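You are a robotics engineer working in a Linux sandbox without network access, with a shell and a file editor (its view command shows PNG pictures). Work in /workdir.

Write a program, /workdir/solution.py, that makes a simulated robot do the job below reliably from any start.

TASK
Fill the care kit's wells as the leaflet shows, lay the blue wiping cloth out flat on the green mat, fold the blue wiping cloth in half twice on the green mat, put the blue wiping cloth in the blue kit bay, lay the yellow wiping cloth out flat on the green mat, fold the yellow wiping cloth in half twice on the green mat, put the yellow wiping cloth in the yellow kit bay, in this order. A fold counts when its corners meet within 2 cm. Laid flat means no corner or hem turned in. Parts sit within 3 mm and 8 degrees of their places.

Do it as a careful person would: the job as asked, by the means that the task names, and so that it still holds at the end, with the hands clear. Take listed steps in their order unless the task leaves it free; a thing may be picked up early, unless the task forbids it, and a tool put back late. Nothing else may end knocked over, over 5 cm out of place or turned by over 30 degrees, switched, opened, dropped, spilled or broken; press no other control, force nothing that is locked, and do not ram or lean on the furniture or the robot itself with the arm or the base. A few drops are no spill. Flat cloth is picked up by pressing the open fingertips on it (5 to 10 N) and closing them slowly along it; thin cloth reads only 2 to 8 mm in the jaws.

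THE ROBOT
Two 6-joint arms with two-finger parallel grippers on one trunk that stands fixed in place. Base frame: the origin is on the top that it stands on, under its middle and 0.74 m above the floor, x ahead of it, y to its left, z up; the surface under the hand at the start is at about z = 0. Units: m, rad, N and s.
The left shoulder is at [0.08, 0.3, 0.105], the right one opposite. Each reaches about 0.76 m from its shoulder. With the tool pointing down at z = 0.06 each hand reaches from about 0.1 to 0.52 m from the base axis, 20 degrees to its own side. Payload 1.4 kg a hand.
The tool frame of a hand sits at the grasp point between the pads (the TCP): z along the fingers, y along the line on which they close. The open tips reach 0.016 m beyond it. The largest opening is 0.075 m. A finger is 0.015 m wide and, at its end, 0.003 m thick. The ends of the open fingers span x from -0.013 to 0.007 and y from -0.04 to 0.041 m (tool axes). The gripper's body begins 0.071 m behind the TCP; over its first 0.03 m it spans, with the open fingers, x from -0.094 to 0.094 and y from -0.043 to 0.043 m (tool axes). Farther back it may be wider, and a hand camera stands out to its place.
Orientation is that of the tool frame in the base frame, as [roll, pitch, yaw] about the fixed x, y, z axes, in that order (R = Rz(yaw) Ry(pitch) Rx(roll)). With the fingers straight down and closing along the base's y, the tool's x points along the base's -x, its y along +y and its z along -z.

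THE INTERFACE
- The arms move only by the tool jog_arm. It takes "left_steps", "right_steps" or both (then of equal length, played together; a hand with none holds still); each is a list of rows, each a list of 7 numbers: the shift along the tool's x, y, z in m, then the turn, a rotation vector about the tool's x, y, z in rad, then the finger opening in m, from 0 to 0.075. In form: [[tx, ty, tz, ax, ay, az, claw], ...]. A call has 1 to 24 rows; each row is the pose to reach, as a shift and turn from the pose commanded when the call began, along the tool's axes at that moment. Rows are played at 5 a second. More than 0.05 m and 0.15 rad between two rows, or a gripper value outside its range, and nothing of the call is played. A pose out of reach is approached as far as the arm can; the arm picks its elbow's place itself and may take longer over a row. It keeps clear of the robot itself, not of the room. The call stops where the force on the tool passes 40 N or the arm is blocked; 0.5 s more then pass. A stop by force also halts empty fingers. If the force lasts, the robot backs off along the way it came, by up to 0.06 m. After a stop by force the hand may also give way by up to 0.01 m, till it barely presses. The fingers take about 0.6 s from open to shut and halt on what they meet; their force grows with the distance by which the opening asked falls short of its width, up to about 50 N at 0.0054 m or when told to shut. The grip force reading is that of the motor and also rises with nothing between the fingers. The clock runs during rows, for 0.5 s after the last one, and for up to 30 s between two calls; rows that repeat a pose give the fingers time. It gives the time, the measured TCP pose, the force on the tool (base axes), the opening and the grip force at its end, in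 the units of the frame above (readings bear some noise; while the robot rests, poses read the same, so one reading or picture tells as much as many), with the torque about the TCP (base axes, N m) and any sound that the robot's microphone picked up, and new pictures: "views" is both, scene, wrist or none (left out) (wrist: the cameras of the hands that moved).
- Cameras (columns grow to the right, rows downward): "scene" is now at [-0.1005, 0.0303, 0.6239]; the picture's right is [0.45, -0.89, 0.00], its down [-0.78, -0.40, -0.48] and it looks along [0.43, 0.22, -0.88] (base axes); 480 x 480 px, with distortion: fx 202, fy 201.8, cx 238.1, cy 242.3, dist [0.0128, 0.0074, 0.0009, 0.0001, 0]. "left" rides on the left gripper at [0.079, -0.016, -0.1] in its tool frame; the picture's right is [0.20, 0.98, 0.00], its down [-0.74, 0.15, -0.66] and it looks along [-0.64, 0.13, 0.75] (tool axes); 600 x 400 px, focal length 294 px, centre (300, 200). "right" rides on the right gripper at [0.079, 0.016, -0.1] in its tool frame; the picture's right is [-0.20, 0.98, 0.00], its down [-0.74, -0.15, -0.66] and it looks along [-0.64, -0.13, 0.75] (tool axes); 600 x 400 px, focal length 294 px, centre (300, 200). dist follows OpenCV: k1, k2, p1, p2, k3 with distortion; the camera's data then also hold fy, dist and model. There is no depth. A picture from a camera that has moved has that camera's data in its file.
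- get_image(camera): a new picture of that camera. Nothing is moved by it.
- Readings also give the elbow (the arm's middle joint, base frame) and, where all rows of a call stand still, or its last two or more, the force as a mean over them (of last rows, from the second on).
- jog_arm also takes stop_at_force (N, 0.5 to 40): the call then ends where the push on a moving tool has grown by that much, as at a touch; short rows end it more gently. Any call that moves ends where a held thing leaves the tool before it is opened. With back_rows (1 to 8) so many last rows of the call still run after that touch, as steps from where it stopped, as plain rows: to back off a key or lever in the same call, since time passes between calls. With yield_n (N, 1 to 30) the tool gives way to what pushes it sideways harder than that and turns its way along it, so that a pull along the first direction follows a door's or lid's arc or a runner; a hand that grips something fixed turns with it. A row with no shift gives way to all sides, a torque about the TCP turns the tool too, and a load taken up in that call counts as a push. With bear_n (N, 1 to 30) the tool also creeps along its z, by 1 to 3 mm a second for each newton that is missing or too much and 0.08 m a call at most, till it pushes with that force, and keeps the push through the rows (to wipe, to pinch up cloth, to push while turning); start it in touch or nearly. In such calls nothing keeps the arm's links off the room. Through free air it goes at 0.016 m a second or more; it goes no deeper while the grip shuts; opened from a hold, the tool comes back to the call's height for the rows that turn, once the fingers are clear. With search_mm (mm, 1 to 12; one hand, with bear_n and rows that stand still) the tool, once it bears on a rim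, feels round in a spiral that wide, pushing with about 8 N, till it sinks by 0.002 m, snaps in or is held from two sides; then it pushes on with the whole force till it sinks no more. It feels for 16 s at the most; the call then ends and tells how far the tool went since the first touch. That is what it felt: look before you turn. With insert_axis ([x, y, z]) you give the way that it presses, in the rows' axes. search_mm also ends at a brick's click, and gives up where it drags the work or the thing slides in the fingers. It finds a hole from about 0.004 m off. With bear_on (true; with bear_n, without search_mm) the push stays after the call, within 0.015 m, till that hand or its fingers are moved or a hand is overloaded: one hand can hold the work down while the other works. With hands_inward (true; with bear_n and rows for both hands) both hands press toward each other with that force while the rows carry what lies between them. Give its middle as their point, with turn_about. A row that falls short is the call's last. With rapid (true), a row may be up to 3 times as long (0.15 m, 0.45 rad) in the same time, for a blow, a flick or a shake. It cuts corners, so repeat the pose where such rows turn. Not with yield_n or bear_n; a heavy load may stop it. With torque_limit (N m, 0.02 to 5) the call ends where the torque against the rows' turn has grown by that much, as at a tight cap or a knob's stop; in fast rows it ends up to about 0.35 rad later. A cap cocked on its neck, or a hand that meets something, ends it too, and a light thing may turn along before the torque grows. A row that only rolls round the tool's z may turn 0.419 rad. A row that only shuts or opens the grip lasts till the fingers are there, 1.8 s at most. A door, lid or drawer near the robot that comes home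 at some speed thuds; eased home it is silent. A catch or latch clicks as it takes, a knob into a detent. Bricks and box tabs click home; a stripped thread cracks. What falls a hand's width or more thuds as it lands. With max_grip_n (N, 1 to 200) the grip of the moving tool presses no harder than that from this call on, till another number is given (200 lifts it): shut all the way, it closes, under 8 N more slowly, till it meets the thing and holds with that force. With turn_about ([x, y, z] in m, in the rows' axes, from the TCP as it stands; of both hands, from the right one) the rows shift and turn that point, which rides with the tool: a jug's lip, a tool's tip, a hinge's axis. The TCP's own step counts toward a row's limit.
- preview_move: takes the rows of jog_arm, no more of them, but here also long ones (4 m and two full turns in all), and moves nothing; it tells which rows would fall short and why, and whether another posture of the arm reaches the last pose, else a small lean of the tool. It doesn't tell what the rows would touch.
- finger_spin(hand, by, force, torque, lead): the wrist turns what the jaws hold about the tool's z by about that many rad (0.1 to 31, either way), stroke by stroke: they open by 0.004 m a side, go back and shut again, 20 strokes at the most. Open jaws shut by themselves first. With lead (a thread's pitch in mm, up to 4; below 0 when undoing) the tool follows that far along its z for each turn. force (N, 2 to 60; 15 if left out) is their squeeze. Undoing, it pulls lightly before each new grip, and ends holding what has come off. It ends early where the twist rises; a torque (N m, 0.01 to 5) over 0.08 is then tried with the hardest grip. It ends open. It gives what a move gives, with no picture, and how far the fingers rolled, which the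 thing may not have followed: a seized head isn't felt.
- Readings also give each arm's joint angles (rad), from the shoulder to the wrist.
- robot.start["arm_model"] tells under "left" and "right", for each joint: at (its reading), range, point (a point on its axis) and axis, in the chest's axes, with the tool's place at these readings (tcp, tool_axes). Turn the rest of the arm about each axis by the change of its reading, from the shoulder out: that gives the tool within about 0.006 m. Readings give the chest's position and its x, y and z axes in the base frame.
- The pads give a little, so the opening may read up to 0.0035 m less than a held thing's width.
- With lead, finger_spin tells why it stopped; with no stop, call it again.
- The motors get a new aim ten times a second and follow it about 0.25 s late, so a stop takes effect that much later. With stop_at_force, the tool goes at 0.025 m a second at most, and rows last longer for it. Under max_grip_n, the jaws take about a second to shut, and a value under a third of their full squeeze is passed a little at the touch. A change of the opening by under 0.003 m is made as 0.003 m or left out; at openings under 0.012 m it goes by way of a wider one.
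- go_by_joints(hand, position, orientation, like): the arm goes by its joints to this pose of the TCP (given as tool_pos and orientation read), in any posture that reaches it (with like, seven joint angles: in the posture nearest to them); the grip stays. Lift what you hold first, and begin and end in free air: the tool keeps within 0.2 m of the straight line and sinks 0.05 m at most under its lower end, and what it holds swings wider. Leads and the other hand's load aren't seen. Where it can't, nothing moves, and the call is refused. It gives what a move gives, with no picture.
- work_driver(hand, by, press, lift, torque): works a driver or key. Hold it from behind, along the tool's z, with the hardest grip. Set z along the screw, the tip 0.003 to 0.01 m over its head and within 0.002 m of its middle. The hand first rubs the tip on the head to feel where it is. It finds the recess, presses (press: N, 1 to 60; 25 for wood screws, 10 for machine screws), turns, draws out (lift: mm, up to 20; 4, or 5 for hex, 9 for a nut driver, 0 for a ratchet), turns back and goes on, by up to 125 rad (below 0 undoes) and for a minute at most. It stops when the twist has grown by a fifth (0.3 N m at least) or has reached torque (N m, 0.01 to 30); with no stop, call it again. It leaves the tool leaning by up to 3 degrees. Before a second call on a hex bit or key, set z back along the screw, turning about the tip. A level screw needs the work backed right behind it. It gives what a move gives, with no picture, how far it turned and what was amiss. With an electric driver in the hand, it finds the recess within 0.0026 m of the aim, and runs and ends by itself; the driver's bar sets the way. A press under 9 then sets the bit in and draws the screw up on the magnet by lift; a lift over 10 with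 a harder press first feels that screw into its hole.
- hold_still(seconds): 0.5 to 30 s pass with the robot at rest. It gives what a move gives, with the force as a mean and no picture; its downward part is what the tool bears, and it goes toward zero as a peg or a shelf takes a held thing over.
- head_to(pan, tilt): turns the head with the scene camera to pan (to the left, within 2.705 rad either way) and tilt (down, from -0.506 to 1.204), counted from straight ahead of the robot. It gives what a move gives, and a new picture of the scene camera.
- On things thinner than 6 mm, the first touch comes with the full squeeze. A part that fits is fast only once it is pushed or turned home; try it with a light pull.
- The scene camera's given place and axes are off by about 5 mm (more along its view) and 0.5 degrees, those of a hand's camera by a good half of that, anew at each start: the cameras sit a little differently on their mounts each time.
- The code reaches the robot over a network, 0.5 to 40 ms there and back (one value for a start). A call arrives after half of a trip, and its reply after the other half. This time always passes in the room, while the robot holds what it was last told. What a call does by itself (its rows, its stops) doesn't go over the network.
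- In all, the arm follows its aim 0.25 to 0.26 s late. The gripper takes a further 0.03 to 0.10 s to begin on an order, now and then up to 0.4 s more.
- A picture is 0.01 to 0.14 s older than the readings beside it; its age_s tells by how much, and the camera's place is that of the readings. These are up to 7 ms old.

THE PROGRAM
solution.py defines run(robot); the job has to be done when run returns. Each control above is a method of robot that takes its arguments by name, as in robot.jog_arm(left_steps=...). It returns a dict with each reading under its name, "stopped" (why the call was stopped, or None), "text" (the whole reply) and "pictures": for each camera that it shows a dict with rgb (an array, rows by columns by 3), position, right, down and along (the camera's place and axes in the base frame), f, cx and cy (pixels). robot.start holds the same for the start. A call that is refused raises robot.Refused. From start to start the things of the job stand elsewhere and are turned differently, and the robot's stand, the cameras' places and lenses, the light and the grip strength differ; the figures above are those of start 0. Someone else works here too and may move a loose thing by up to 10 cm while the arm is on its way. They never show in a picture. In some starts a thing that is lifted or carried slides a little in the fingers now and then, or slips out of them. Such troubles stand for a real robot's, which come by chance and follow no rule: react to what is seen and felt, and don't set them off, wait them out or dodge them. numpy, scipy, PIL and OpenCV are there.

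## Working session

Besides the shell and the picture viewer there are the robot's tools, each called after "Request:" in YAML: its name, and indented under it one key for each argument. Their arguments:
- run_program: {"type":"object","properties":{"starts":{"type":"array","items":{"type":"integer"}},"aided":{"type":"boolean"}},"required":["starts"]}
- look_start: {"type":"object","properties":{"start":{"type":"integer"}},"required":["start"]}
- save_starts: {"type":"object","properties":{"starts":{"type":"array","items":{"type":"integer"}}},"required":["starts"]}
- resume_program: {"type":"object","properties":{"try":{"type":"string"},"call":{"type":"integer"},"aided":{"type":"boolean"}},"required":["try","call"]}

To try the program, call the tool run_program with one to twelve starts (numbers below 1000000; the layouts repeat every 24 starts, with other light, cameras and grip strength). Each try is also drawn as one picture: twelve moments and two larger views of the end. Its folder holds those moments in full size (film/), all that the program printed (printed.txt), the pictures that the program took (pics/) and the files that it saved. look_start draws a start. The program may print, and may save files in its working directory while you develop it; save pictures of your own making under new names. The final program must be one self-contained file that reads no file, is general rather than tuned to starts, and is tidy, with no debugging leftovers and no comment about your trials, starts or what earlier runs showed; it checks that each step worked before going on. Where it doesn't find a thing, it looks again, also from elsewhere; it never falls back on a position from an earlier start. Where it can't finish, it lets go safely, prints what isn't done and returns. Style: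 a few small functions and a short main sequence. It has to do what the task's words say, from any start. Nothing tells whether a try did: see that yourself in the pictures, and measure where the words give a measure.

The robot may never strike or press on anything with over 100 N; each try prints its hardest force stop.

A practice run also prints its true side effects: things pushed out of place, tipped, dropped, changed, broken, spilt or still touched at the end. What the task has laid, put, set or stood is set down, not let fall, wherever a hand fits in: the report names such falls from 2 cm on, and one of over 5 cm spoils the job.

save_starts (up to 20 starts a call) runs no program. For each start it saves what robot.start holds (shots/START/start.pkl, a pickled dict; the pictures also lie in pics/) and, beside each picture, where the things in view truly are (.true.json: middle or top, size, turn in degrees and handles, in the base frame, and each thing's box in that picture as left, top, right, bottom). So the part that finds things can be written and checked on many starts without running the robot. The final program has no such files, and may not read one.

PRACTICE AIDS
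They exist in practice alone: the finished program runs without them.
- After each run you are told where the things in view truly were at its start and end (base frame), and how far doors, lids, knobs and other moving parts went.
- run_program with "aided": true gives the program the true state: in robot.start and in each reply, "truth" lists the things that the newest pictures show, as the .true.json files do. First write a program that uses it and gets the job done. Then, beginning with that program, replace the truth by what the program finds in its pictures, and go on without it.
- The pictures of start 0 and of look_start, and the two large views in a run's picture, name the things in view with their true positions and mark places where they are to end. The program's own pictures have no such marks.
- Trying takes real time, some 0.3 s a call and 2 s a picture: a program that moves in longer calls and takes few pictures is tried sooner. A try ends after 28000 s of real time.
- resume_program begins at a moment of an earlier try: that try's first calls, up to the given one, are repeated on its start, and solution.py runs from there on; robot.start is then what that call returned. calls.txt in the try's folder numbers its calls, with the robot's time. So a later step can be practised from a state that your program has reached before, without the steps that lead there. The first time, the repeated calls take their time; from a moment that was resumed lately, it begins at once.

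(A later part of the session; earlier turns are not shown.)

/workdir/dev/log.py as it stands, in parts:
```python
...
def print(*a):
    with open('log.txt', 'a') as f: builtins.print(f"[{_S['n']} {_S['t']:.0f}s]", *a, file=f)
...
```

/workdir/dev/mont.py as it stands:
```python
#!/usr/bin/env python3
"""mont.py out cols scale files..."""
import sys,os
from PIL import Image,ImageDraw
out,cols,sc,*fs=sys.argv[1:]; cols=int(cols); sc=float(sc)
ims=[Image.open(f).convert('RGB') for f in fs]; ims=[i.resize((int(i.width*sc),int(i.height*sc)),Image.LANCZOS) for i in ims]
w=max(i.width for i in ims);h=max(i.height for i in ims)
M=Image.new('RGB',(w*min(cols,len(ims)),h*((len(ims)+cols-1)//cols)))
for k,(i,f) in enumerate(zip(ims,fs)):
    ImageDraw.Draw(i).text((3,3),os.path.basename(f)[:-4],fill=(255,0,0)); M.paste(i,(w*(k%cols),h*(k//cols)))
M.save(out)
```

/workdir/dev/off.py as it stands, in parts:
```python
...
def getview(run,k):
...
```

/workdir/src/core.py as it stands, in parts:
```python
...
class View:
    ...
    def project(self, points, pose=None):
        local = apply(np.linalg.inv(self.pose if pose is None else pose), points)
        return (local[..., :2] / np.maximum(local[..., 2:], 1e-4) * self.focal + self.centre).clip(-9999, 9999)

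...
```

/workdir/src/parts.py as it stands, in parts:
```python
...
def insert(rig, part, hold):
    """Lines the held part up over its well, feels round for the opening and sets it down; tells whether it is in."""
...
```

Request:
run_program:
  starts: [0,1,2,4,5,8,9,11]
  aided: true

```text
start 0: the program ran to its end; ended at 585 s after 401 calls; force stops 0; side effects: none; picture: runs/040_start0/film.png
truly, at the start (base frame, m): defoamer bottle middle [0.209, 0.186, 0.045], turned 72.0 degrees; test strip tube middle [0.269, 0.308, 0.039], turned 76.0 degrees; grease pot middle [0.392, 0.348, 0.024], turned 108.0 degrees; drain stopper middle [0.344, 0.171, 0.022], turned 88.0 degrees; fuse case middle [0.355, 0.264, 0.025], turned 56.0 degrees; hand brush middle [0.43, 0.107, 0.024], turned 112.0 degrees; wiping cloth middle [0.378, -0.049, 0.019], its own corners [[0.423, -0.158, 0.024], [0.366, -0.081, 0.001], [0.276, 0.072, 0.003], [0.41, -0.138, 0.039]], 25% lying open; green mat top [0.335, 0.25, 0.002], turned 90.0 degrees; blue kit bay top [0.412, 0.555, 0.004], turned 90.0 degrees; wiping cloth middle [0.166, -0.065, 0.016], its own corners [[0.281, -0.098, 0.003], [0.185, -0.076, 0.001], [0.16, 0.085, 0.011], [0.046, -0.073, 0.003]], 30% lying open; yellow kit bay top [0.218, 0.555, 0.004], turned 90.0 degrees; care kit tray middle [0.315, 0.597, 0.012], turned 90.0 degrees
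truly, at the end (base frame, m): cleaner bottle middle [0.152, 0.696, 0.059], turned 98.0 degrees; defoamer bottle middle [0.211, 0.697, 0.047], turned 102.0 degrees; wiping cloth middle [0.342, 0.257, 0.003], its own corners [[0.187, 0.121, 0.009], [0.478, 0.103, 0.003], [0.494, 0.393, 0.003], [0.21, 0.397, 0.013]], 100% lying open; green mat top [0.335, 0.25, 0.002], turned 90.0 degrees; blue kit bay top [0.412, 0.555, 0.004], turned 90.0 degrees; wiping cloth middle [0.166, -0.065, 0.016], its own corners [[0.281, -0.099, 0.003], [0.185, -0.076, 0.001], [0.161, 0.085, 0.003], [0.046, -0.072, 0.003]], 30% lying open; care kit tray middle [0.315, 0.597, 0.012], turned 90.0 degrees

start 1: the program ran to its end; ended at 394 s after 285 calls; force stops 2, the hardest at 44 N; side effects: wj cloth blue is still touched; picture: runs/040_start1/film.png
truly, at the start (base frame, m): cleaner bottle middle [0.227, 0.339, 0.057], turned 70.0 degrees; defoamer bottle middle [0.196, 0.184, 0.045], turned 86.0 degrees; test strip tube middle [0.369, 0.28, 0.039], turned 98.0 degrees; grease pot middle [0.315, 0.38, 0.024], turned 90.0 degrees; drain stopper middle [0.379, 0.145, 0.022], turned 88.0 degrees; fuse case middle [0.228, 0.254, 0.025], turned 106.0 degrees; hand brush middle [0.302, 0.147, 0.024], turned 74.0 degrees; wiping cloth middle [0.378, -0.049, 0.019], its own corners [[0.423, -0.158, 0.024], [0.366, -0.081, 0.001], [0.276, 0.072, 0.003], [0.41, -0.138, 0.039]], 25% lying open; green mat top [0.335, 0.25, 0.002], turned 90.0 degrees; blue kit bay top [0.412, 0.555, 0.004], turned 90.0 degrees; wiping cloth middle [0.166, -0.065, 0.016], its own corners [[0.281, -0.098, 0.003], [0.185, -0.076, 0.001], [0.16, 0.085, 0.011], [0.046, -0.073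, 0.003]], 30% lying open; yellow kit bay top [0.218, 0.555, 0.004], turned 90.0 degrees; care kit tray middle [0.315, 0.597, 0.012], turned 90.0 degrees
truly, at the end (base frame, m): cleaner bottle middle [0.152, 0.696, 0.059], turned 89.0 degrees; defoamer bottle middle [0.212, 0.697, 0.047], turned 106.0 degrees; test strip tube middle [0.262, 0.696, 0.041], turned 128.0 degrees; grease pot middle [0.321, 0.696, 0.026], turned 100.0 degrees; wiping cloth middle [0.377, -0.005, 0.212], its own corners [[0.359, -0.121, 0.04], [0.395, -0.171, 0.324], [0.391, 0.105, 0.367], [0.427, 0.122, 0.098]], 15% lying open; green mat top [0.335, 0.25, 0.002], turned 90.0 degrees; wiping cloth middle [0.166, -0.066, 0.016], its own corners [[0.281, -0.098, 0.003], [0.185, -0.076, 0.001], [0.159, 0.086, 0.003], [0.046, -0.073, 0.004]], 30% lying open; yellow kit bay top [0.218, 0.555, 0.004], turned 90.0 degrees

start 2: the program ran to its end; ended at 334 s after 241 calls; force stops 0; side effects: wj cloth blue is still touched; picture: runs/040_start2/film.png
truly, at the start (base frame, m): cleaner bottle middle [0.204, 0.364, 0.057], turned 71.0 degrees; defoamer bottle middle [0.223, 0.172, 0.045], turned 60.0 degrees; test strip tube middle [0.339, 0.27, 0.039], turned 78.0 degrees; grease pot middle [0.37, 0.348, 0.024], turned 75.0 degrees; drain stopper middle [0.359, 0.182, 0.022], turned 93.0 degrees; fuse case middle [0.237, 0.248, 0.025], turned 101.0 degrees; hand brush middle [0.324, 0.1, 0.024], turned 107.0 degrees; wiping cloth middle [0.378, -0.049, 0.019], its own corners [[0.423, -0.158, 0.024], [0.366, -0.081, 0.001], [0.276, 0.072, 0.003], [0.41, -0.138, 0.039]], 25% lying open; green mat top [0.335, 0.25, 0.002], turned 90.0 degrees; blue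 kit bay top [0.412, 0.555, 0.004], turned 90.0 degrees; wiping cloth middle [0.166, -0.065, 0.016], its own corners [[0.281, -0.098, 0.003], [0.185, -0.076, 0.001], [0.16, 0.085, 0.011], [0.046, -0.073, 0.003]], 30% lying open; yellow kit bay top [0.218, 0.555, 0.004], turned 90.0 degrees; care kit tray middle [0.315, 0.597, 0.012], turned 90.0 degrees
truly, at the end (base frame, m): cleaner bottle middle [0.152, 0.696, 0.059], turned 85.0 degrees; defoamer bottle middle [0.21, 0.697, 0.047], turned 110.0 degrees; test strip tube middle [0.263, 0.697, 0.041], turned 117.0 degrees; wiping cloth middle [0.316, 0.266, 0.004], its own corners [[0.478, 0.136, 0.003], [0.422, 0.413, 0.019], [0.153, 0.395, 0.008], [0.196, 0.122, 0.011]], 95% lying open; green mat top [0.335, 0.25, 0.002], turned 90.0 degrees; blue kit bay top [0.412, 0.555, 0.004], turned 90.0 degrees; wiping cloth middle [0.166, -0.066, 0.016], its own corners [[0.281, -0.098, 0.003], [0.185, -0.076, 0.001], [0.159, 0.084, 0.003], [0.046, -0.072, 0.004]], 30% lying open; care kit tray middle [0.315, 0.597, 0.012], turned 90.0 degrees

start 4: the program ran to its end; ended at 300 s after 214 calls; force stops 0; side effects: wj cloth blue is still touched; picture: runs/040_start4/film.png
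truly, at the start (base frame, m): cleaner bottle middle [0.238, 0.37, 0.057], turned 83.0 degrees; defoamer bottle middle [0.231, 0.2, 0.045], turned 110.0 degrees; test strip tube middle [0.35, 0.269, 0.039], turned 76.0 degrees; grease pot middle [0.343, 0.39, 0.024], turned 75.0 degrees; drain stopper middle [0.314, 0.177, 0.022], turned 109.0 degrees; fuse case middle [0.286, 0.247, 0.025], turned 95.0 degrees; hand brush middle [0.186, 0.109, 0.024], turned 96.0 degrees; wiping cloth middle [0.378, -0.049, 0.019], its own corners [[0.423, -0.158, 0.024], [0.366, -0.081, 0.001], [0.276, 0.072, 0.003], [0.41, -0.138, 0.039]], 25% lying open; green mat top [0.335, 0.25, 0.002], turned 90.0 degrees; blue kit bay top [0.412, 0.555, 0.004], turned 90.0 degrees; wiping cloth middle [0.166, -0.065, 0.016], its own corners [[0.281, -0.098, 0.003], [0.185, -0.076, 0.001], [0.16, 0.085, 0.011], [0.046, -0.073, 0.003]], 30% lying open; yellow kit bay top [0.218, 0.555, 0.004], turned 90.0 degrees; care kit tray middle [0.315, 0.597, 0.012], turned 90.0 degrees
truly, at the end (base frame, m): cleaner bottle middle [0.152, 0.696, 0.059], turned 103.0 degrees; defoamer bottle middle [0.211, 0.696, 0.047], turned 140.0 degrees; test strip tube middle [0.262, 0.696, 0.041], turned 146.0 degrees; grease pot middle [0.321, 0.696, 0.026], turned 86.0 degrees; drain stopper middle [0.385, 0.696, 0.024], turned 179.0 degrees; fuse case middle [0.439, 0.698, 0.027], turned 90.0 degrees; hand brush middle [0.487, 0.697, 0.026], turned 90.0 degrees; wiping cloth middle [0.309, 0.224, 0.065], its own corners [[0.387, 0.169, 0.003], [0.456, 0.288, 0.145], [0.231, 0.339, 0.003], [0.179, 0.156, 0.15]], 43% lying open; green mat top [0.335, 0.25, 0.002], turned 90.0 degrees; blue kit bay top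 [0.412, 0.555, 0.004], turned 90.0 degrees; wiping cloth middle [0.166, -0.065, 0.016], its own corners [[0.281, -0.098, 0.003], [0.185, -0.076, 0.001], [0.16, 0.085, 0.011], [0.046, -0.073, 0.003]], 30% lying open; yellow kit bay top [0.218, 0.555, 0.004], turned 90.0 degrees; parts box middle [-0.172, 0.12, 0.038], turned 93.0 degrees; parts box middle [-0.172, 0.25, 0.045], turned 91.0 degrees; care kit tray middle [0.315, 0.597, 0.012], turned 90.0 degrees; parts box middle [-0.172, -0.01, 0.03], turned 88.0 degrees

start 5: the program ran to its end; ended at 531 s after 379 calls; force stops 0; side effects: none; picture: runs/040_start5/film.png
truly, at the start (base frame, m): defoamer bottle middle [0.2, 0.185, 0.045], turned 78.0 degrees; test strip tube middle [0.28, 0.306, 0.039], turned 89.0 degrees; grease pot middle [0.379, 0.391, 0.024], turned 97.0 degrees; drain stopper middle [0.392, 0.202, 0.022], turned 77.0 degrees; fuse case middle [0.355, 0.277, 0.025], turned 87.0 degrees; hand brush middle [0.359, 0.117, 0.024], turned 73.0 degrees; wiping cloth middle [0.378, -0.049, 0.019], its own corners [[0.423, -0.158, 0.024], [0.366, -0.081, 0.001], [0.276, 0.072, 0.003], [0.41, -0.138, 0.039]], 25% lying open; green mat top [0.335, 0.25, 0.002], turned 90.0 degrees; blue kit bay top [0.412, 0.555, 0.004], turned 90.0 degrees; wiping cloth middle [0.166, -0.065, 0.016], its own corners [[0.281, -0.098, 0.003], [0.185, -0.076, 0.001], [0.16, 0.085, 0.011], [0.046, -0.073, 0.003]], 30% lying open; yellow kit bay top [0.218, 0.555, 0.004], turned 90.0 degrees; care kit tray middle [0.315, 0.597, 0.012], turned 90.0 degrees
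truly, at the end (base frame, m): defoamer bottle middle [0.211, 0.696, 0.047], turned 108.0 degrees; test strip tube middle [0.262, 0.696, 0.041], turned 89.0 degrees; grease pot middle [0.321, 0.696, 0.026], turned 107.0 degrees; drain stopper middle [0.385, 0.697, 0.024], turned 127.0 degrees; fuse case middle [0.279, 0.283, 0.014], turned 79.0 degrees; hand brush middle [0.488, 0.698, 0.026], turned 90.0 degrees; wiping cloth middle [0.308, 0.195, 0.018], its own corners [[0.345, 0.123, 0.003], [0.323, 0.221, 0.007], [0.246, 0.031, 0.009], [0.394, 0.22, 0.026]], 28% lying open; green mat top [0.335, 0.25, 0.002], turned 90.0 degrees; blue kit bay top [0.412, 0.555, 0.004], turned 90.0 degrees; wiping cloth middle [0.166, -0.066, 0.016], its own corners [[0.281, -0.099, 0.003], [0.185, -0.076, 0.001], [0.159, 0.084, 0.003], [0.045, -0.073, 0.004]], 30% lying open; yellow kit bay top [0.218, 0.555, 0.004], turned 90.0 degrees

start 8: the program ran to its end; ended at 759 s after 499 calls; force stops 0; side effects: wj cloth yellow is still touched; picture: runs/040_start8/film.png
truly, at the start (base frame, m): cleaner bottle middle [0.239, 0.323, 0.057], turned 85.0 degrees; defoamer bottle middle [0.219, 0.238, 0.045], turned 97.0 degrees; test strip tube middle [0.304, 0.307, 0.039], turned 105.0 degrees; grease pot middle [0.378, 0.359, 0.024], turned 119.0 degrees; drain stopper middle [0.439, 0.16, 0.022], turned 70.0 degrees; fuse case middle [0.411, 0.249, 0.025], turned 114.0 degrees; hand brush middle [0.323, 0.162, 0.024], turned 79.0 degrees; wiping cloth middle [0.378, -0.049, 0.019], its own corners [[0.423, -0.158, 0.024], [0.366, -0.081, 0.001], [0.276, 0.072, 0.003], [0.41, -0.138, 0.039]], 25% lying open; green mat top [0.335, 0.25, 0.002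], turned 90.0 degrees; blue kit bay top [0.412, 0.555, 0.004], turned 90.0 degrees; wiping cloth middle [0.166, -0.065, 0.016], its own corners [[0.281, -0.098, 0.003], [0.185, -0.076, 0.001], [0.16, 0.085, 0.011], [0.046, -0.073, 0.003]], 30% lying open; yellow kit bay top [0.218, 0.555, 0.004], turned 90.0 degrees; care kit tray middle [0.315, 0.597, 0.012], turned 90.0 degrees
truly, at the end (base frame, m): cleaner bottle middle [0.151, 0.697, 0.059], turned 125.0 degrees; wiping cloth middle [0.19, -0.051, 0.07], its own corners [[0.279, -0.138, 0.111], [0.23, -0.067, 0.001], [0.162, 0.065, 0.154], [0.093, -0.103, 0.001]], 32% lying open; parts box middle [-0.172, 0.12, 0.038], turned 93.0 degrees; parts box middle [-0.172, -0.01, 0.03], turned 88.0 degrees; parts box middle [-0.172, 0.25, 0.045], turned 91.0 degrees; parts box middle [-0.172, -0.14, 0.045], turned 90.0 degrees

start 9: the program ran to its end; ended at 796 s after 508 calls; force stops 0; side effects: wj cloth yellow is still touched; picture: runs/040_start9/film.png
truly, at the start (base frame, m): cleaner bottle middle [0.241, 0.387, 0.057], turned 71.0 degrees; defoamer bottle middle [0.204, 0.201, 0.045], turned 67.0 degrees; test strip tube middle [0.341, 0.293, 0.039], turned 94.0 degrees; grease pot middle [0.396, 0.358, 0.024], turned 66.0 degrees; drain stopper middle [0.383, 0.237, 0.022], turned 88.0 degrees; fuse case middle [0.238, 0.317, 0.025], turned 95.0 degrees; hand brush middle [0.386, 0.116, 0.024], turned 90.0 degrees; wiping cloth middle [0.378, -0.049, 0.019], its own corners [[0.423, -0.158, 0.024], [0.366, -0.081, 0.001], [0.276, 0.072, 0.003], [0.41, -0.138, 0.039]], 25% lying open; green mat top [0.335, 0.25, 0.002], turned 90.0 degrees; blue kit bay top [0.412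, 0.555, 0.004], turned 90.0 degrees; wiping cloth middle [0.166, -0.065, 0.016], its own corners [[0.281, -0.098, 0.003], [0.185, -0.076, 0.001], [0.16, 0.085, 0.011], [0.046, -0.073, 0.003]], 30% lying open; yellow kit bay top [0.218, 0.555, 0.004], turned 90.0 degrees; care kit tray middle [0.315, 0.597, 0.012], turned 90.0 degrees
truly, at the end (base frame, m): cleaner bottle middle [0.152, 0.697, 0.059], turned 170.0 degrees; wiping cloth middle [0.187, -0.05, 0.061], its own corners [[0.262, -0.122, 0.115], [0.222, -0.061, 0.001], [0.157, 0.063, 0.152], [0.102, -0.115, 0.004]], 30% lying open; parts box middle [-0.172, 0.12, 0.038], turned 93.0 degrees; parts box middle [-0.172, -0.01, 0.03], turned 88.0 degrees; parts box middle [-0.172, 0.25, 0.045], turned 91.0 degrees; parts box middle [-0.172, -0.14, 0.045], turned 90.0 degrees

start 11: the program ran to its end; ended at 373 s after 261 calls; force stops 0; side effects: wj cloth blue is still touched; picture: runs/040_start11/film.png
truly, at the start (base frame, m): cleaner bottle middle [0.221, 0.368, 0.057], turned 102.0 degrees; defoamer bottle middle [0.23, 0.115, 0.045], turned 75.0 degrees; test strip tube middle [0.367, 0.28, 0.039], turned 68.0 degrees; grease pot middle [0.382, 0.368, 0.024], turned 64.0 degrees; drain stopper middle [0.429, 0.234, 0.022], turned 75.0 degrees; fuse case middle [0.29, 0.229, 0.025], turned 103.0 degrees; hand brush middle [0.222, 0.221, 0.024], turned 119.0 degrees; wiping cloth middle [0.378, -0.049, 0.019], its own corners [[0.423, -0.158, 0.024], [0.366, -0.081, 0.001], [0.276, 0.072, 0.003], [0.41, -0.138, 0.039]], 25% lying open; green mat top [0.335, 0.25, 0.002], turned 90.0 degrees; blue kit bay top [0.412, 0.555, 0.004], turned 90.0 degrees; wiping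 cloth middle [0.166, -0.065, 0.016], its own corners [[0.281, -0.098, 0.003], [0.185, -0.076, 0.001], [0.16, 0.085, 0.011], [0.046, -0.073, 0.003]], 30% lying open; yellow kit bay top [0.218, 0.555, 0.004], turned 90.0 degrees; care kit tray middle [0.315, 0.597, 0.012], turned 90.0 degrees
truly, at the end (base frame, m): cleaner bottle middle [0.152, 0.696, 0.059], turned 122.0 degrees; defoamer bottle middle [0.211, 0.696, 0.047], turned 155.0 degrees; test strip tube middle [0.262, 0.696, 0.041], turned 99.0 degrees; grease pot middle [0.321, 0.696, 0.026], turned 84.0 degrees; drain stopper middle [0.385, 0.697, 0.024], turned 116.0 degrees; fuse case middle [0.44, 0.698, 0.027], turned 89.0 degrees; hand brush middle [0.487, 0.697, 0.026], turned 90.0 degrees; wiping cloth middle [0.409, 0.299, 0.062], its own corners [[0.406, 0.231, 0.004], [0.442, 0.364, 0.241], [0.325, 0.427, 0.003], [0.338, 0.154, 0.011]], 49% lying open; green mat top [0.335, 0.25, 0.002], turned 90.0 degrees; blue kit bay top [0.412, 0.555, 0.004], turned 90.0 degrees; wiping cloth middle [0.166, -0.065, 0.016], its own corners [[0.281, -0.098, 0.003], [0.185, -0.076, 0.001], [0.16, 0.085, 0.011], [0.046, -0.073, 0.003]], 30% lying open; yellow kit bay top [0.218, 0.555, 0.004], turned 90.0 degrees; care kit tray middle [0.315, 0.597, 0.012], turned 90.0 degrees
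```

```bash
cd /workdir; for d in runs/040_*; do echo "== $d"; grep -E "REPLY|Traceback|TROUBLE|END real|^\[[0-9]+ [0-9]+s\] (the|[a-z]+ [a-z]+:)" $d/log.txt | cut -c1-260 | tail -7; done
```

```text
== runs/040_start0
[399 584s] TROUBLE the left hand does not reach [0.46 0.37 0.02]
[401 585s] END real 1803 cpu 20 pics 89
== runs/040_start1
[268 372s] REPLY jog_arm stopped in row 1 (left hand): the held thing left the tool; the commanded pose is now the measured one []
[281 387s] the right hand holds no cloth
[283 391s] REPLY jog_arm stopped in row 13 (right hand): the force on the tool passed its limit at 41 N (the readings are from after the stop); the commanded pose is now the measured one []
[283 391s] TROUBLE stopped in row 13 (right hand): the force on the tool passed its limit at 41 N (the readings are from after the stop); the commanded pose is now the measured one
[285 394s] REPLY jog_arm stopped in row 10 (right hand): the force on the tool passed its limit at 44 N (the readings are from after the stop); the commanded pose is now the measured one []
[285 394s] Traceback run:1376 > run:1319 > set_down:1182 > swing:470 > follow:459 > play:448 Trouble('stopped in row 10 (right hand): the force on the tool passed its limit at 44 N (the readings are from after the stop); the commanded pose is now the measured 
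[285 394s] END real 1247 cpu 12 pics 59
== runs/040_start11
[181 248s] REPLY jog_arm stopped in row 5 (left hand): the held thing left the tool; the commanded pose is now the measured one []
[244 348s] REPLY jog_arm stopped in row 4 (right hand): the held thing left the tool; the commanded pose is now the measured one []
[257 367s] REPLY jog_arm stopped in row 8 (right hand): the held thing left the tool; the commanded pose is now the measured one []
[259 372s] TROUBLE the left hand does not reach [0.34 0.17 0.23]
[261 373s] Traceback run:1376 > run:1319 > set_down:1183 > glide:1022 > leaned:207 Trouble('the left hand does not reach [0.34 0.17 0.23]')
[261 373s] END real 1213 cpu 14 pics 67
== runs/040_start2
[237 328s] REPLY jog_arm stopped in row 1 (right hand): the held thing left the tool; the commanded pose is now the measured one []
[239 332s] TROUBLE the left hand does not reach [0.43 0.42 0.02]
[241 334s] Traceback run:1376 > run:1319 > set_down:1183 > glide:1022 > leaned:207 Trouble('the left hand does not reach [0.43 0.42 0.02]')
[241 334s] END real 1090 cpu 12 pics 55
== runs/040_start4
[214 300s] the left hand does not reach [0.45 0.3  0.16]
[214 300s] TROUBLE the left hand does not reach [0.46 0.24 0.13]
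[214 300s] Traceback run:1376 > run:1319 > set_down:1183 > glide:1022 > leaned:207 Trouble('the left hand does not reach [0.46 0.24 0.13]')
[214 300s] END real 807 cpu 11 pics 50
== runs/040_start5
[262 361s] the left hand does not reach [0.28 0.38 0.03]
[353 499s] the left hand holds no cloth
[373 527s] REPLY jog_arm None ['right hand out of reach, approached as far as the arm can: row 10 (row 10: the arm would meet the other arm; short by 0.021 m and 0.087 rad)']
[374 528s] the robot cut a move short
[376 529s] REPLY jog_arm None ['right hand out of reach, approached as far as the arm can: row 1 (row 1: the arm would meet the other arm; short by 0.012 m and 0.0 rad)']
[377 530s] TROUBLE the robot cut a move short
[379 531s] END real 1932 cpu 23 pics 100
== runs/040_start8
[394 597s] REPLY jog_arm stopped in row 3 (left hand): the held thing left the tool; the commanded pose is now the measured one []
[499 759s] the left hand does not reach [0.19 0.1  0.16]
[499 759s] TROUBLE the left hand does not reach [0.29 0.26 0.13]
[499 759s] Traceback run:1376 > run:1319 > set_down:1183 > glide:1022 > leaned:207 Trouble('the left hand does not reach [0.29 0.26 0.13]')
[499 759s] END real 2464 cpu 27 pics 131
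== runs/040_start9
[232 321s] the left hand holds no cloth
[296 422s] REPLY jog_arm stopped in row 2 (right hand): the held thing left the tool; the commanded pose is now the measured one []
[508 796s] the left hand does not reach [0.19 0.1  0.16]
[508 796s] TROUBLE the left hand does not reach [0.28 0.26 0.13]
[508 796s] Traceback run:1376 > run:1319 > set_down:1183 > glide:1022 > leaned:207 Trouble('the left hand does not reach [0.28 0.26 0.13]')
[508 796s] END real 2706 cpu 30 pics 140
```

```bash
cd /workdir && for k in 8 9 0; do echo "== $k"; awk '/FOLD1/{p=1} /CLOTH 6/{p=0} p' runs/040_start$k/log.txt | cut -d']' -f2- | cut -c1-200; grep -B2 FOLD1 runs/040_start$k/log.txt | head -2 | cut -c1-200; done; python3 dev/mont.py tmp/a.png 6 0.62 runs/040_start[89]/top_*.png
```

```text
== 8
 FOLD1 True
 PINCH [('left', [489, 386], 'yaw', -227, 'tilt', 2, 0.0), ('right', [480, 102], 'yaw', 42, 'tilt', 28, 0.17)]
   nip [('left', 0.0025), ('right', 0.0019)]
     after nip [[475, 108, 13], [476, 375, 18], [210, 406, 4], [204, 124, 12]] sides [267, 268, 282, 272] open 0.97 top 0.019 
   widths [0.0025, 0.0019]
 inset 0.01996215038510607
     before release [[218, 127, 11], [219, 387, 18], [210, 406, 5], [203, 124, 13]] sides [260, 25, 282, 15] open 0.5 top 0.024 
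   release at [[222, 382, 11], [214, 135, 14]] aim [[224, 383, 12], [211, 134, 12]] [0.0025, 0.0019]
     after release [[206, 119, 17], [214, 399, 7], [207, 406, 3], [196, 117, 13]] sides [280, 11, 289, 11] open 0.51 top 0.018 
 SIGHT v 113 area 0.49 stray 25.3 [[193, 113], [342, 107], [342, 401], [204, 415]] [149, 294, 139, 303]
   truth [[206, 119, 17], [214, 399, 7], [207, 406, 3], [196, 117, 13]] sides [280, 11, 289, 11] open 0.51 top 0.018 
 FOLD2 0.5
 PINCH [('left', [273, 388], 'yaw', -1, 'tilt', 1, 0.0)]
   nip [('left', 0.0021)]
     after nip [[189, 137, 7], [234, 411, 15], [220, 410, 5], [196, 117, 12]] sides [278, 17, 294, 22] open 0.45 top 0.031 
   widths [0.0021]
     before release [[187, 137, 3], [241, 177, 21], [180, 295, 3], [196, 117, 12]] sides [70, 134, 179, 24] open 0.31 top 0.039 
   release at [[266, 156, 16]] aim [[268, 156, 16]] [0.0021]
     after release [[186, 137, 3], [235, 190, 8], [180, 296, 3], [196, 117, 12]] sides [73, 120, 180, 24] open 0.31 top 0.04 
 SIGHT v 118 area 0.31 stray 19.6 [[193, 113], [327, 110], [344, 247], [171, 336]] [134, 139, 194, 224]
   truth [[186, 137, 3], [235, 190, 8], [180, 296, 3], [196, 117, 12]] sides [73, 120, 180, 24] open 0.31 top 0.04 
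 BAY
 PINCH [('left', [257, 282], 'yaw', 1, 'tilt', 1, 0.0)]
   nip [('left', 0.0021)]
     after nip [[189, 140, 3], [236, 199, 9], [179, 301, 3], [201, 121, 12]] sides [76, 117, 181, 24] open 0.3 top 0.04 
   widths [0.0021]
     before release [[388, 446, 21], [416, 415, 18], [317, 589, 5], [406, 431, 20]] sides [42, 200, 181, 23] open 0.29 top 0.064 
   release at [[411, 604, 15]] aim [[411, 606, 12]] [0.0021]
     after release [[388, 446, 20], [416, 415, 17], [317, 589, 5], [406, 431, 19]] sides [42, 200, 181, 23] open 0.3 top 0.063 
 END [[388, 446, 20], [416, 415, 17], [317, 589, 5], [406, 431, 19]] sides [42, 200, 181, 23] open 0.3 top 0.063 
[422 630s] SIGHT v 105 area 1.0 stray 8.7 [[190, 115], [487, 92], [498, 392], [205, 404]] [298, 300, 294, 289]
[422 630s]   truth [[481, 98, 9], [488, 386, 13], [210, 404, 6], [199, 126, 12]] sides [288, 279, 278, 284] open 0.98 top 0.013 
== 9
 FOLD1 False
 PINCH [('left', [217, 401], 'yaw', 42, 'tilt', 1, 0.0), ('right', [200, 124], 'yaw', -229, 'tilt', 1, 0.0)]
   nip [('left', 0.0021), ('right', 0.0021)]
     after nip [[483, 101, 8], [497, 389, 3], [219, 386, 24], [204, 133, 23]] sides [288, 279, 253, 281] open 0.98 top 0.024 
   widths [0.0021, 0.0021]
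 inset 0.01465587531963605
     before release [[482, 101, 7], [497, 389, 3], [490, 378, 29], [474, 105, 22]] sides [288, 29, 274, 17] open 0.49 top 0.029 
   release at [[487, 379, 14], [472, 114, 19]] aim [[491, 381, 12], [476, 112, 12]] [0.0021, 0.0021]
     after release [[486, 98, 4], [497, 389, 3], [508, 388, 16], [488, 104, 5]] sides [291, 17, 285, 6] open 0.5 top 0.018 
 SIGHT v 124 area 0.51 stray 8.6 [[340, 106], [489, 97], [508, 397], [365, 407]] [149, 300, 143, 301]
   truth [[486, 98, 4], [497, 389, 3], [508, 388, 16], [488, 104, 5]] sides [291, 17, 285, 6] open 0.5 top 0.018 
 FOLD2 0.38
 PINCH [('left', [418, 383], 'yaw', -4, 'tilt', 1, 0.0)]
   nip [('left', 0.004)]
     after nip [[484, 99, 4], [483, 392, 3], [497, 397, 15], [486, 106, 5]] sides [293, 19, 291, 7] open 0.47 top 0.028 
   widths [0.004]
     before release [[484, 98, 4], [451, 186, 14], [486, 153, 34], [486, 106, 5]] sides [95, 52, 55, 8] open 0.26 top 0.048 
   release at [[399, 147, 17]] aim [[400, 149, 16]] [0.0038]
     after release [[484, 98, 4], [473, 125, 21], [485, 110, 15], [486, 105, 5]] sides [34, 20, 11, 7] open 0.26 top 0.032 
 SIGHT v 129 area 0.26 stray 4.1 [[341, 110], [488, 97], [499, 254], [346, 254]] [148, 158, 153, 144]
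   truth [[484, 98, 4], [473, 125, 21], [485, 110, 15], [486, 105, 5]] sides [34, 20, 11, 7] open 0.26 top 0.032 
 BAY
 PINCH [('left', [422, 245], 'yaw', -3, 'tilt', 1, 0.0)]
   nip [('left', 0.0025)]
     after nip [[484, 98, 4], [467, 130, 19], [485, 108, 16], [486, 104, 4]] sides [39, 29, 13, 6] open 0.24 top 0.034 
   widths [0.0025]
     before release [[471, 516, 5], [445, 497, 35], [471, 469, 22], [467, 504, 5]] sides [44, 40, 39, 13] open 0.23 top 0.043 
   release at [[412, 603, 17]] aim [[411, 607, 12]] [0.0025]
     after release [[471, 516, 5], [446, 497, 35], [471, 469, 22], [467, 504, 5]] sides [43, 40, 39, 13] open 0.25 top 0.044 
 END [[471, 516, 5], [446, 497, 35], [471, 469, 22], [467, 504, 5]] sides [43, 40, 39, 13] open 0.25 top 0.044 
[439 667s] SIGHT v 116 area 1.02 stray 9.4 [[190, 115], [490, 96], [506, 395], [209, 409]] [301, 299, 298, 294]
[439 667s]   truth [[485, 100, 7], [501, 389, 3], [211, 407, 4], [199, 125, 13]] sides [289, 291, 282, 287] open 1.0 top 0.013 
== 0
```

View /workdir/tmp/a.png

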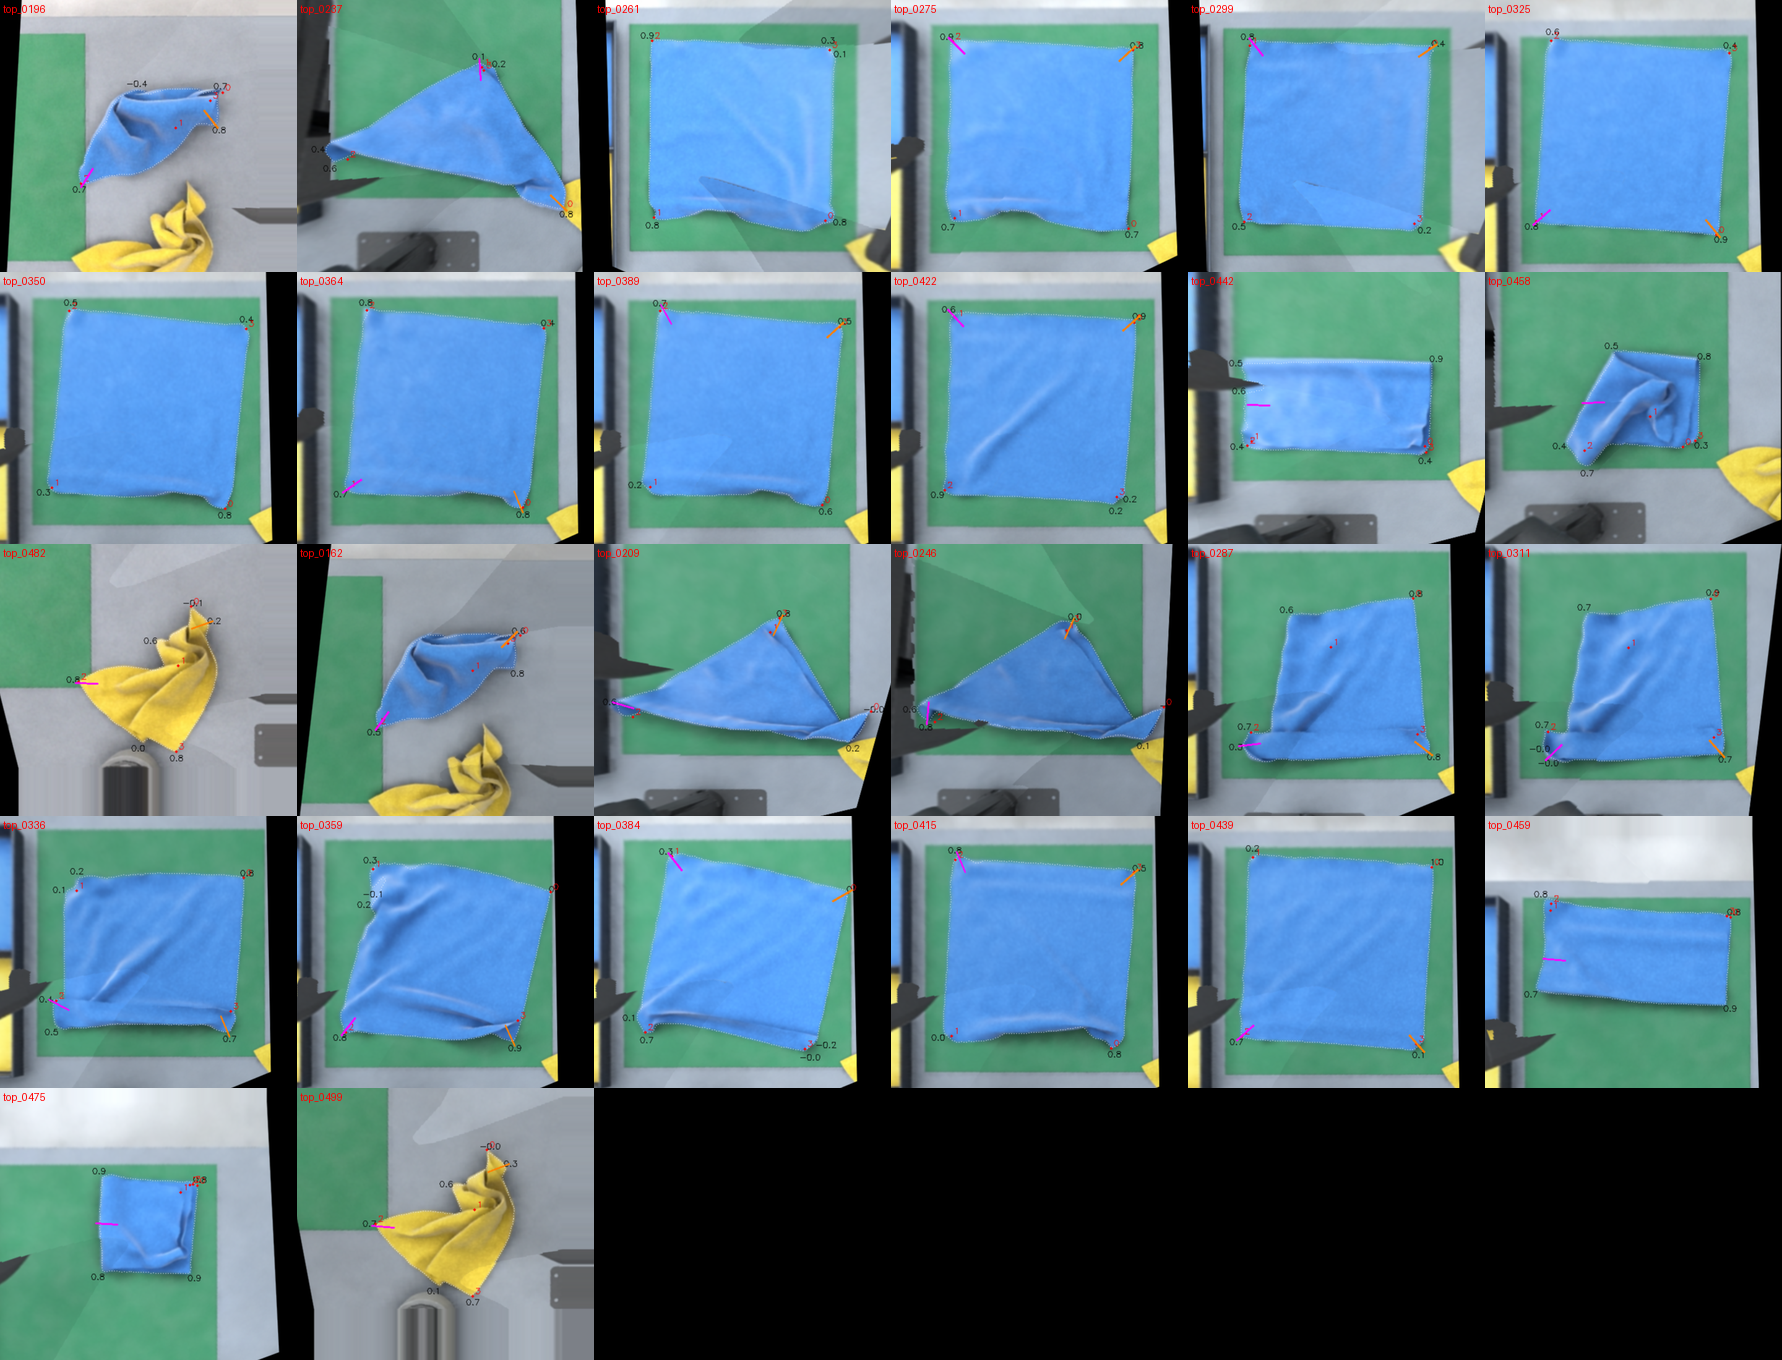

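```bash
cd /workdir
cat dev/off.py; cat > dev/tex.py <<'E'
import sys; sys.path.insert(0,'/workdir/dev'); sys.path.insert(0,'/workdir')
from off import *
import cv2, numpy as np
def top(v,c,z=.005,n=170,step=.001):
    g=np.stack(np.meshgrid(np.arange(n,-n,-1)*step+c[1],np.arange(n,-n,-1)*step+c[0],[z]),-1)[:,:,0][...,[1,0,2]]
    return cv2.remap(v.rgb,v.project(g).astype(np.float32),None,cv2.INTER_LINEAR)
def hp(im,a=1.0,b=6):
    g=np.log(im.mean(2)+1); return cv2.GaussianBlur(g,(0,0),a)-cv2.GaussianBlur(g,(0,0),b)
if __name__=='__main__':
    ims=[top(getview('040_start9',k),(.35,.25)) for k in (116,124,129)]
    H=[hp(i).clip(-.02,.02) for i in ims]
    cv2.imwrite('/workdir/tmp/a.png',cv2.resize(np.hstack([(h*6000+128) for h in H]),None,fx=1.4,fy=1.4))
    for name,A,B,pts in (('f1',H[0][::-1],H[1],[(70,70),(70,170),(75,270),(120,70),(120,270)]),('f2',H[0][:,::-1],H[2],[(75,210),(75,250)])):
        for r,c in pts:
            m=cv2.matchTemplate(np.ascontiguousarray(A),B[r-30:r+30,c-30:c+30],cv2.TM_CCOEFF_NORMED); i=np.unravel_index(m.argmax(),m.shape)
            print(name,(r,c),m.max().round(2),(m.max()/m.std()).round(1),i[0]+30-r,i[1]+30-c)
E
python3 dev/tex.py
```

```text
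"""offline helper: exec this; views(run) rebuilds the registered views of a dev run"""
import sys,glob,pickle,json,os,time
sys.path.insert(0,'/workdir/dev'); from viz import *
exec(''.join(open(f'/workdir/src/{n}.py').read() for n in ('core','parts','cloth') if os.path.exists(f'/workdir/src/{n}.py')))
np.set_printoptions(suppress=True,linewidth=200,precision=3)
_D={}
def dev(run):
    if run not in _D: _D[run]=pickle.load(open(f'/workdir/runs/{run}/dev.pkl','rb'))
    return _D[run]
class FakeArm: base=np.array([.06,.3,0])
def getview(run,k):
    d=dev(run); m=d['views'][k]; k=m['k']
    fs=sorted(glob.glob(f'/workdir/runs/{run}/pics/*.png'),key=lambda f:int(os.path.basename(f).split('_')[0]))[-len(d['views']):]
    f=fs[k]; assert m['cam'] in f,(f,m['cam'])
    j=json.load(open(f[:-4]+'.json')); P=m['pose']
    pic=dict(rgb=cv2.imread(f)[...,::-1],f=m['focal'][0],fy=m['focal'][1],cx=m['centre'][0]+.5,cy=m['centre'][1]+.5,position=P[:3,3],right=P[:3,0],down=P[:3,1],along=P[:3,2])
    if 'dist' in j: pic['dist']=j['dist']
    v=View(pic); v.labels[np.unpackbits(m['hidden']).reshape(v.labels.shape)>0]=HIDDEN; v.meta=m; v.file=f
    class G: mat=m['mat']; tray=m['tray']; left=FakeArm
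    v.rig=G; v.W=level(.335,.25)@np.linalg.inv(m['mat'])
    return v
def dots(im,px,c,s=1,r=1):
    for p in np.reshape(px,(-1,2)): cv2.circle(im,(int(round((p[0]+.5)*s-.5)),int(round((p[1]+.5)*s-.5))),r,c,-1)
def crop_part(v,part,pose,s=3,R=100):
    im=cv2.resize(v.rgb,None,fx=s,fy=s,interpolation=cv2.INTER_CUBIC).clip(0,255).astype(np.uint8); lb=cv2.resize(PAL[v.labels],None,fx=s,fy=s,interpolation=cv2.INTER_NEAREST)
    pts,found,px,n=seek_edges(v,part,pose,3)
    dots(im,v.project(apply(pose,pts)),(255,0,0),s,2); dots(im,px,(0,255,255),s,2)
    c=v.project(apply(pose,UP*part.bands[-1][1]/2))*s
    return [cv2.getRectSubPix(i,(2*R*s*3//4,2*R*s*3//4),tuple(map(float,c))) for i in (im,lb)]
f1 (70, 70) 0.46 3.3 58 14
f1 (70, 170) 0.55 3.4 -35 4
f1 (75, 270) 0.59 3.4 235 15
f1 (120, 70) 0.55 3.4 159 176
f1 (120, 270) 0.31 3.0 167 -2
f2 (75, 210) 0.44 4.3 210 -179
f2 (75, 250) 0.44 3.3 -10 -195[ WARN:0@0.452] global loadsave.cpp:1063 imwrite_ Unsupported depth image for selected encoder is fallbacked to CV_8U.
```

View /workdir/tmp/a.png

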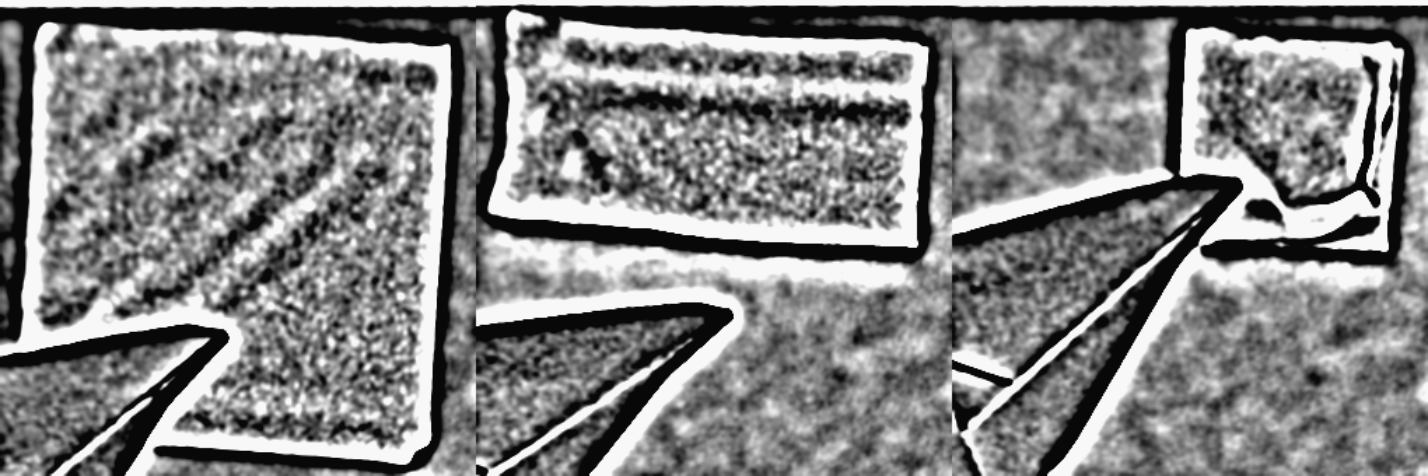

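```bash
cd /workdir && cat > dev/tex2.py <<'E'
from tex import *
def nh(im,a,b):
    h=hp(im,a,b); return h/np.sqrt(cv2.GaussianBlur(h*h,(0,0),3)+1e-7)
def flipm(H,axis): return np.ascontiguousarray(H[::-1] if axis==0 else H[:,::-1])
for run,ks,tests in (('040_start9',(116,124,129),((1,0,[(70,70),(70,170),(75,270),(120,70),(120,270)]),(2,1,[(75,210),(75,250)]))),('040_start8',(105,113),((1,0,[(250,100),(260,170),(260,270)]),))):
  ims=[top(getview(run,k),(.35,.25)) for k in ks]
  for a,b in ((.6,2),(1,3.5)):
    H=[nh(i,a,b) for i in ims]
    for j,axis,pts in tests:
        A=flipm(H[0],axis); out=[]
        for r,c in pts:
            best=[]
            for ang in range(-14,15,1):
                T=cv2.warpAffine(H[j],cv2.getRotationMatrix2D((c,r),ang,1),(340,340))[r-25:r+25,c-25:c+25]
                m=cv2.matchTemplate(A,T,cv2.TM_CCOEFF_NORMED); i=np.unravel_index(m.argmax(),m.shape); best.append((round(float(m.max()/m.std()),1),round(float(m.max()),2),ang,int(i[0]+25-r),int(i[1]+25-c)))
            out.append(max(best))
        print(run,a,b,out)
E
cd dev && python3 tex2.py
```

```text
040_start9 0.6 2 [(4.5, 0.28, 11, 88, 4), (4.4, 0.28, 9, 243, 61), (4.8, 0.29, 8, 48, -103), (4.2, 0.27, 14, 72, -41), (4.8, 0.27, -8, -28, -184)]
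040_start9 0.6 2 [(4.5, 0.27, -1, 214, 41), (4.4, 0.26, 11, 77, -172)]
040_start9 1 3.5 [(4.0, 0.33, 13, 86, 3), (4.2, 0.38, 9, 243, 61), (4.6, 0.44, 11, -43, -67), (4.0, 0.36, 7, 38, -45), (4.5, 0.34, -2, -50, 45)]
040_start9 1 3.5 [(4.2, 0.32, -14, 114, 63), (4.2, 0.33, 12, -50, -179)]
040_start8 0.6 2 [(5.1, 0.31, -13, -107, -7), (5.0, 0.33, 14, -233, -51), (4.6, 0.27, -9, 27, -192)]
040_start8 1 3.5 [(4.7, 0.38, -13, -107, -7), (4.4, 0.36, -10, -49, 3), (4.2, 0.36, 12, -163, -145)]
```

```bash
cd /workdir && cat > dev/pics.py <<'E'
"""pics.py RUN from to [cam]: files of the run's own pictures between these call numbers"""
import sys,pickle,glob,os
run=sys.argv[1]; V=pickle.load(open(f'/workdir/runs/{run}/dev.pkl','rb'))['views']
fs=sorted(glob.glob(f'/workdir/runs/{run}/pics/*.png'),key=lambda f:int(os.path.basename(f).split('_')[0]))[-len(V):]
print(' '.join(f for f,v in zip(fs,V) if int(sys.argv[2])<=v['call']<=int(sys.argv[3]) and (len(sys.argv)<5 or v['cam']==sys.argv[4]) and (v['tool'] is None or v['tool'][2,3]<.2)))
E
python3 dev/mont.py tmp/a.png 4 0.75 $(python3 dev/pics.py 040_start9 447 492)
```

```text
(no output)
```

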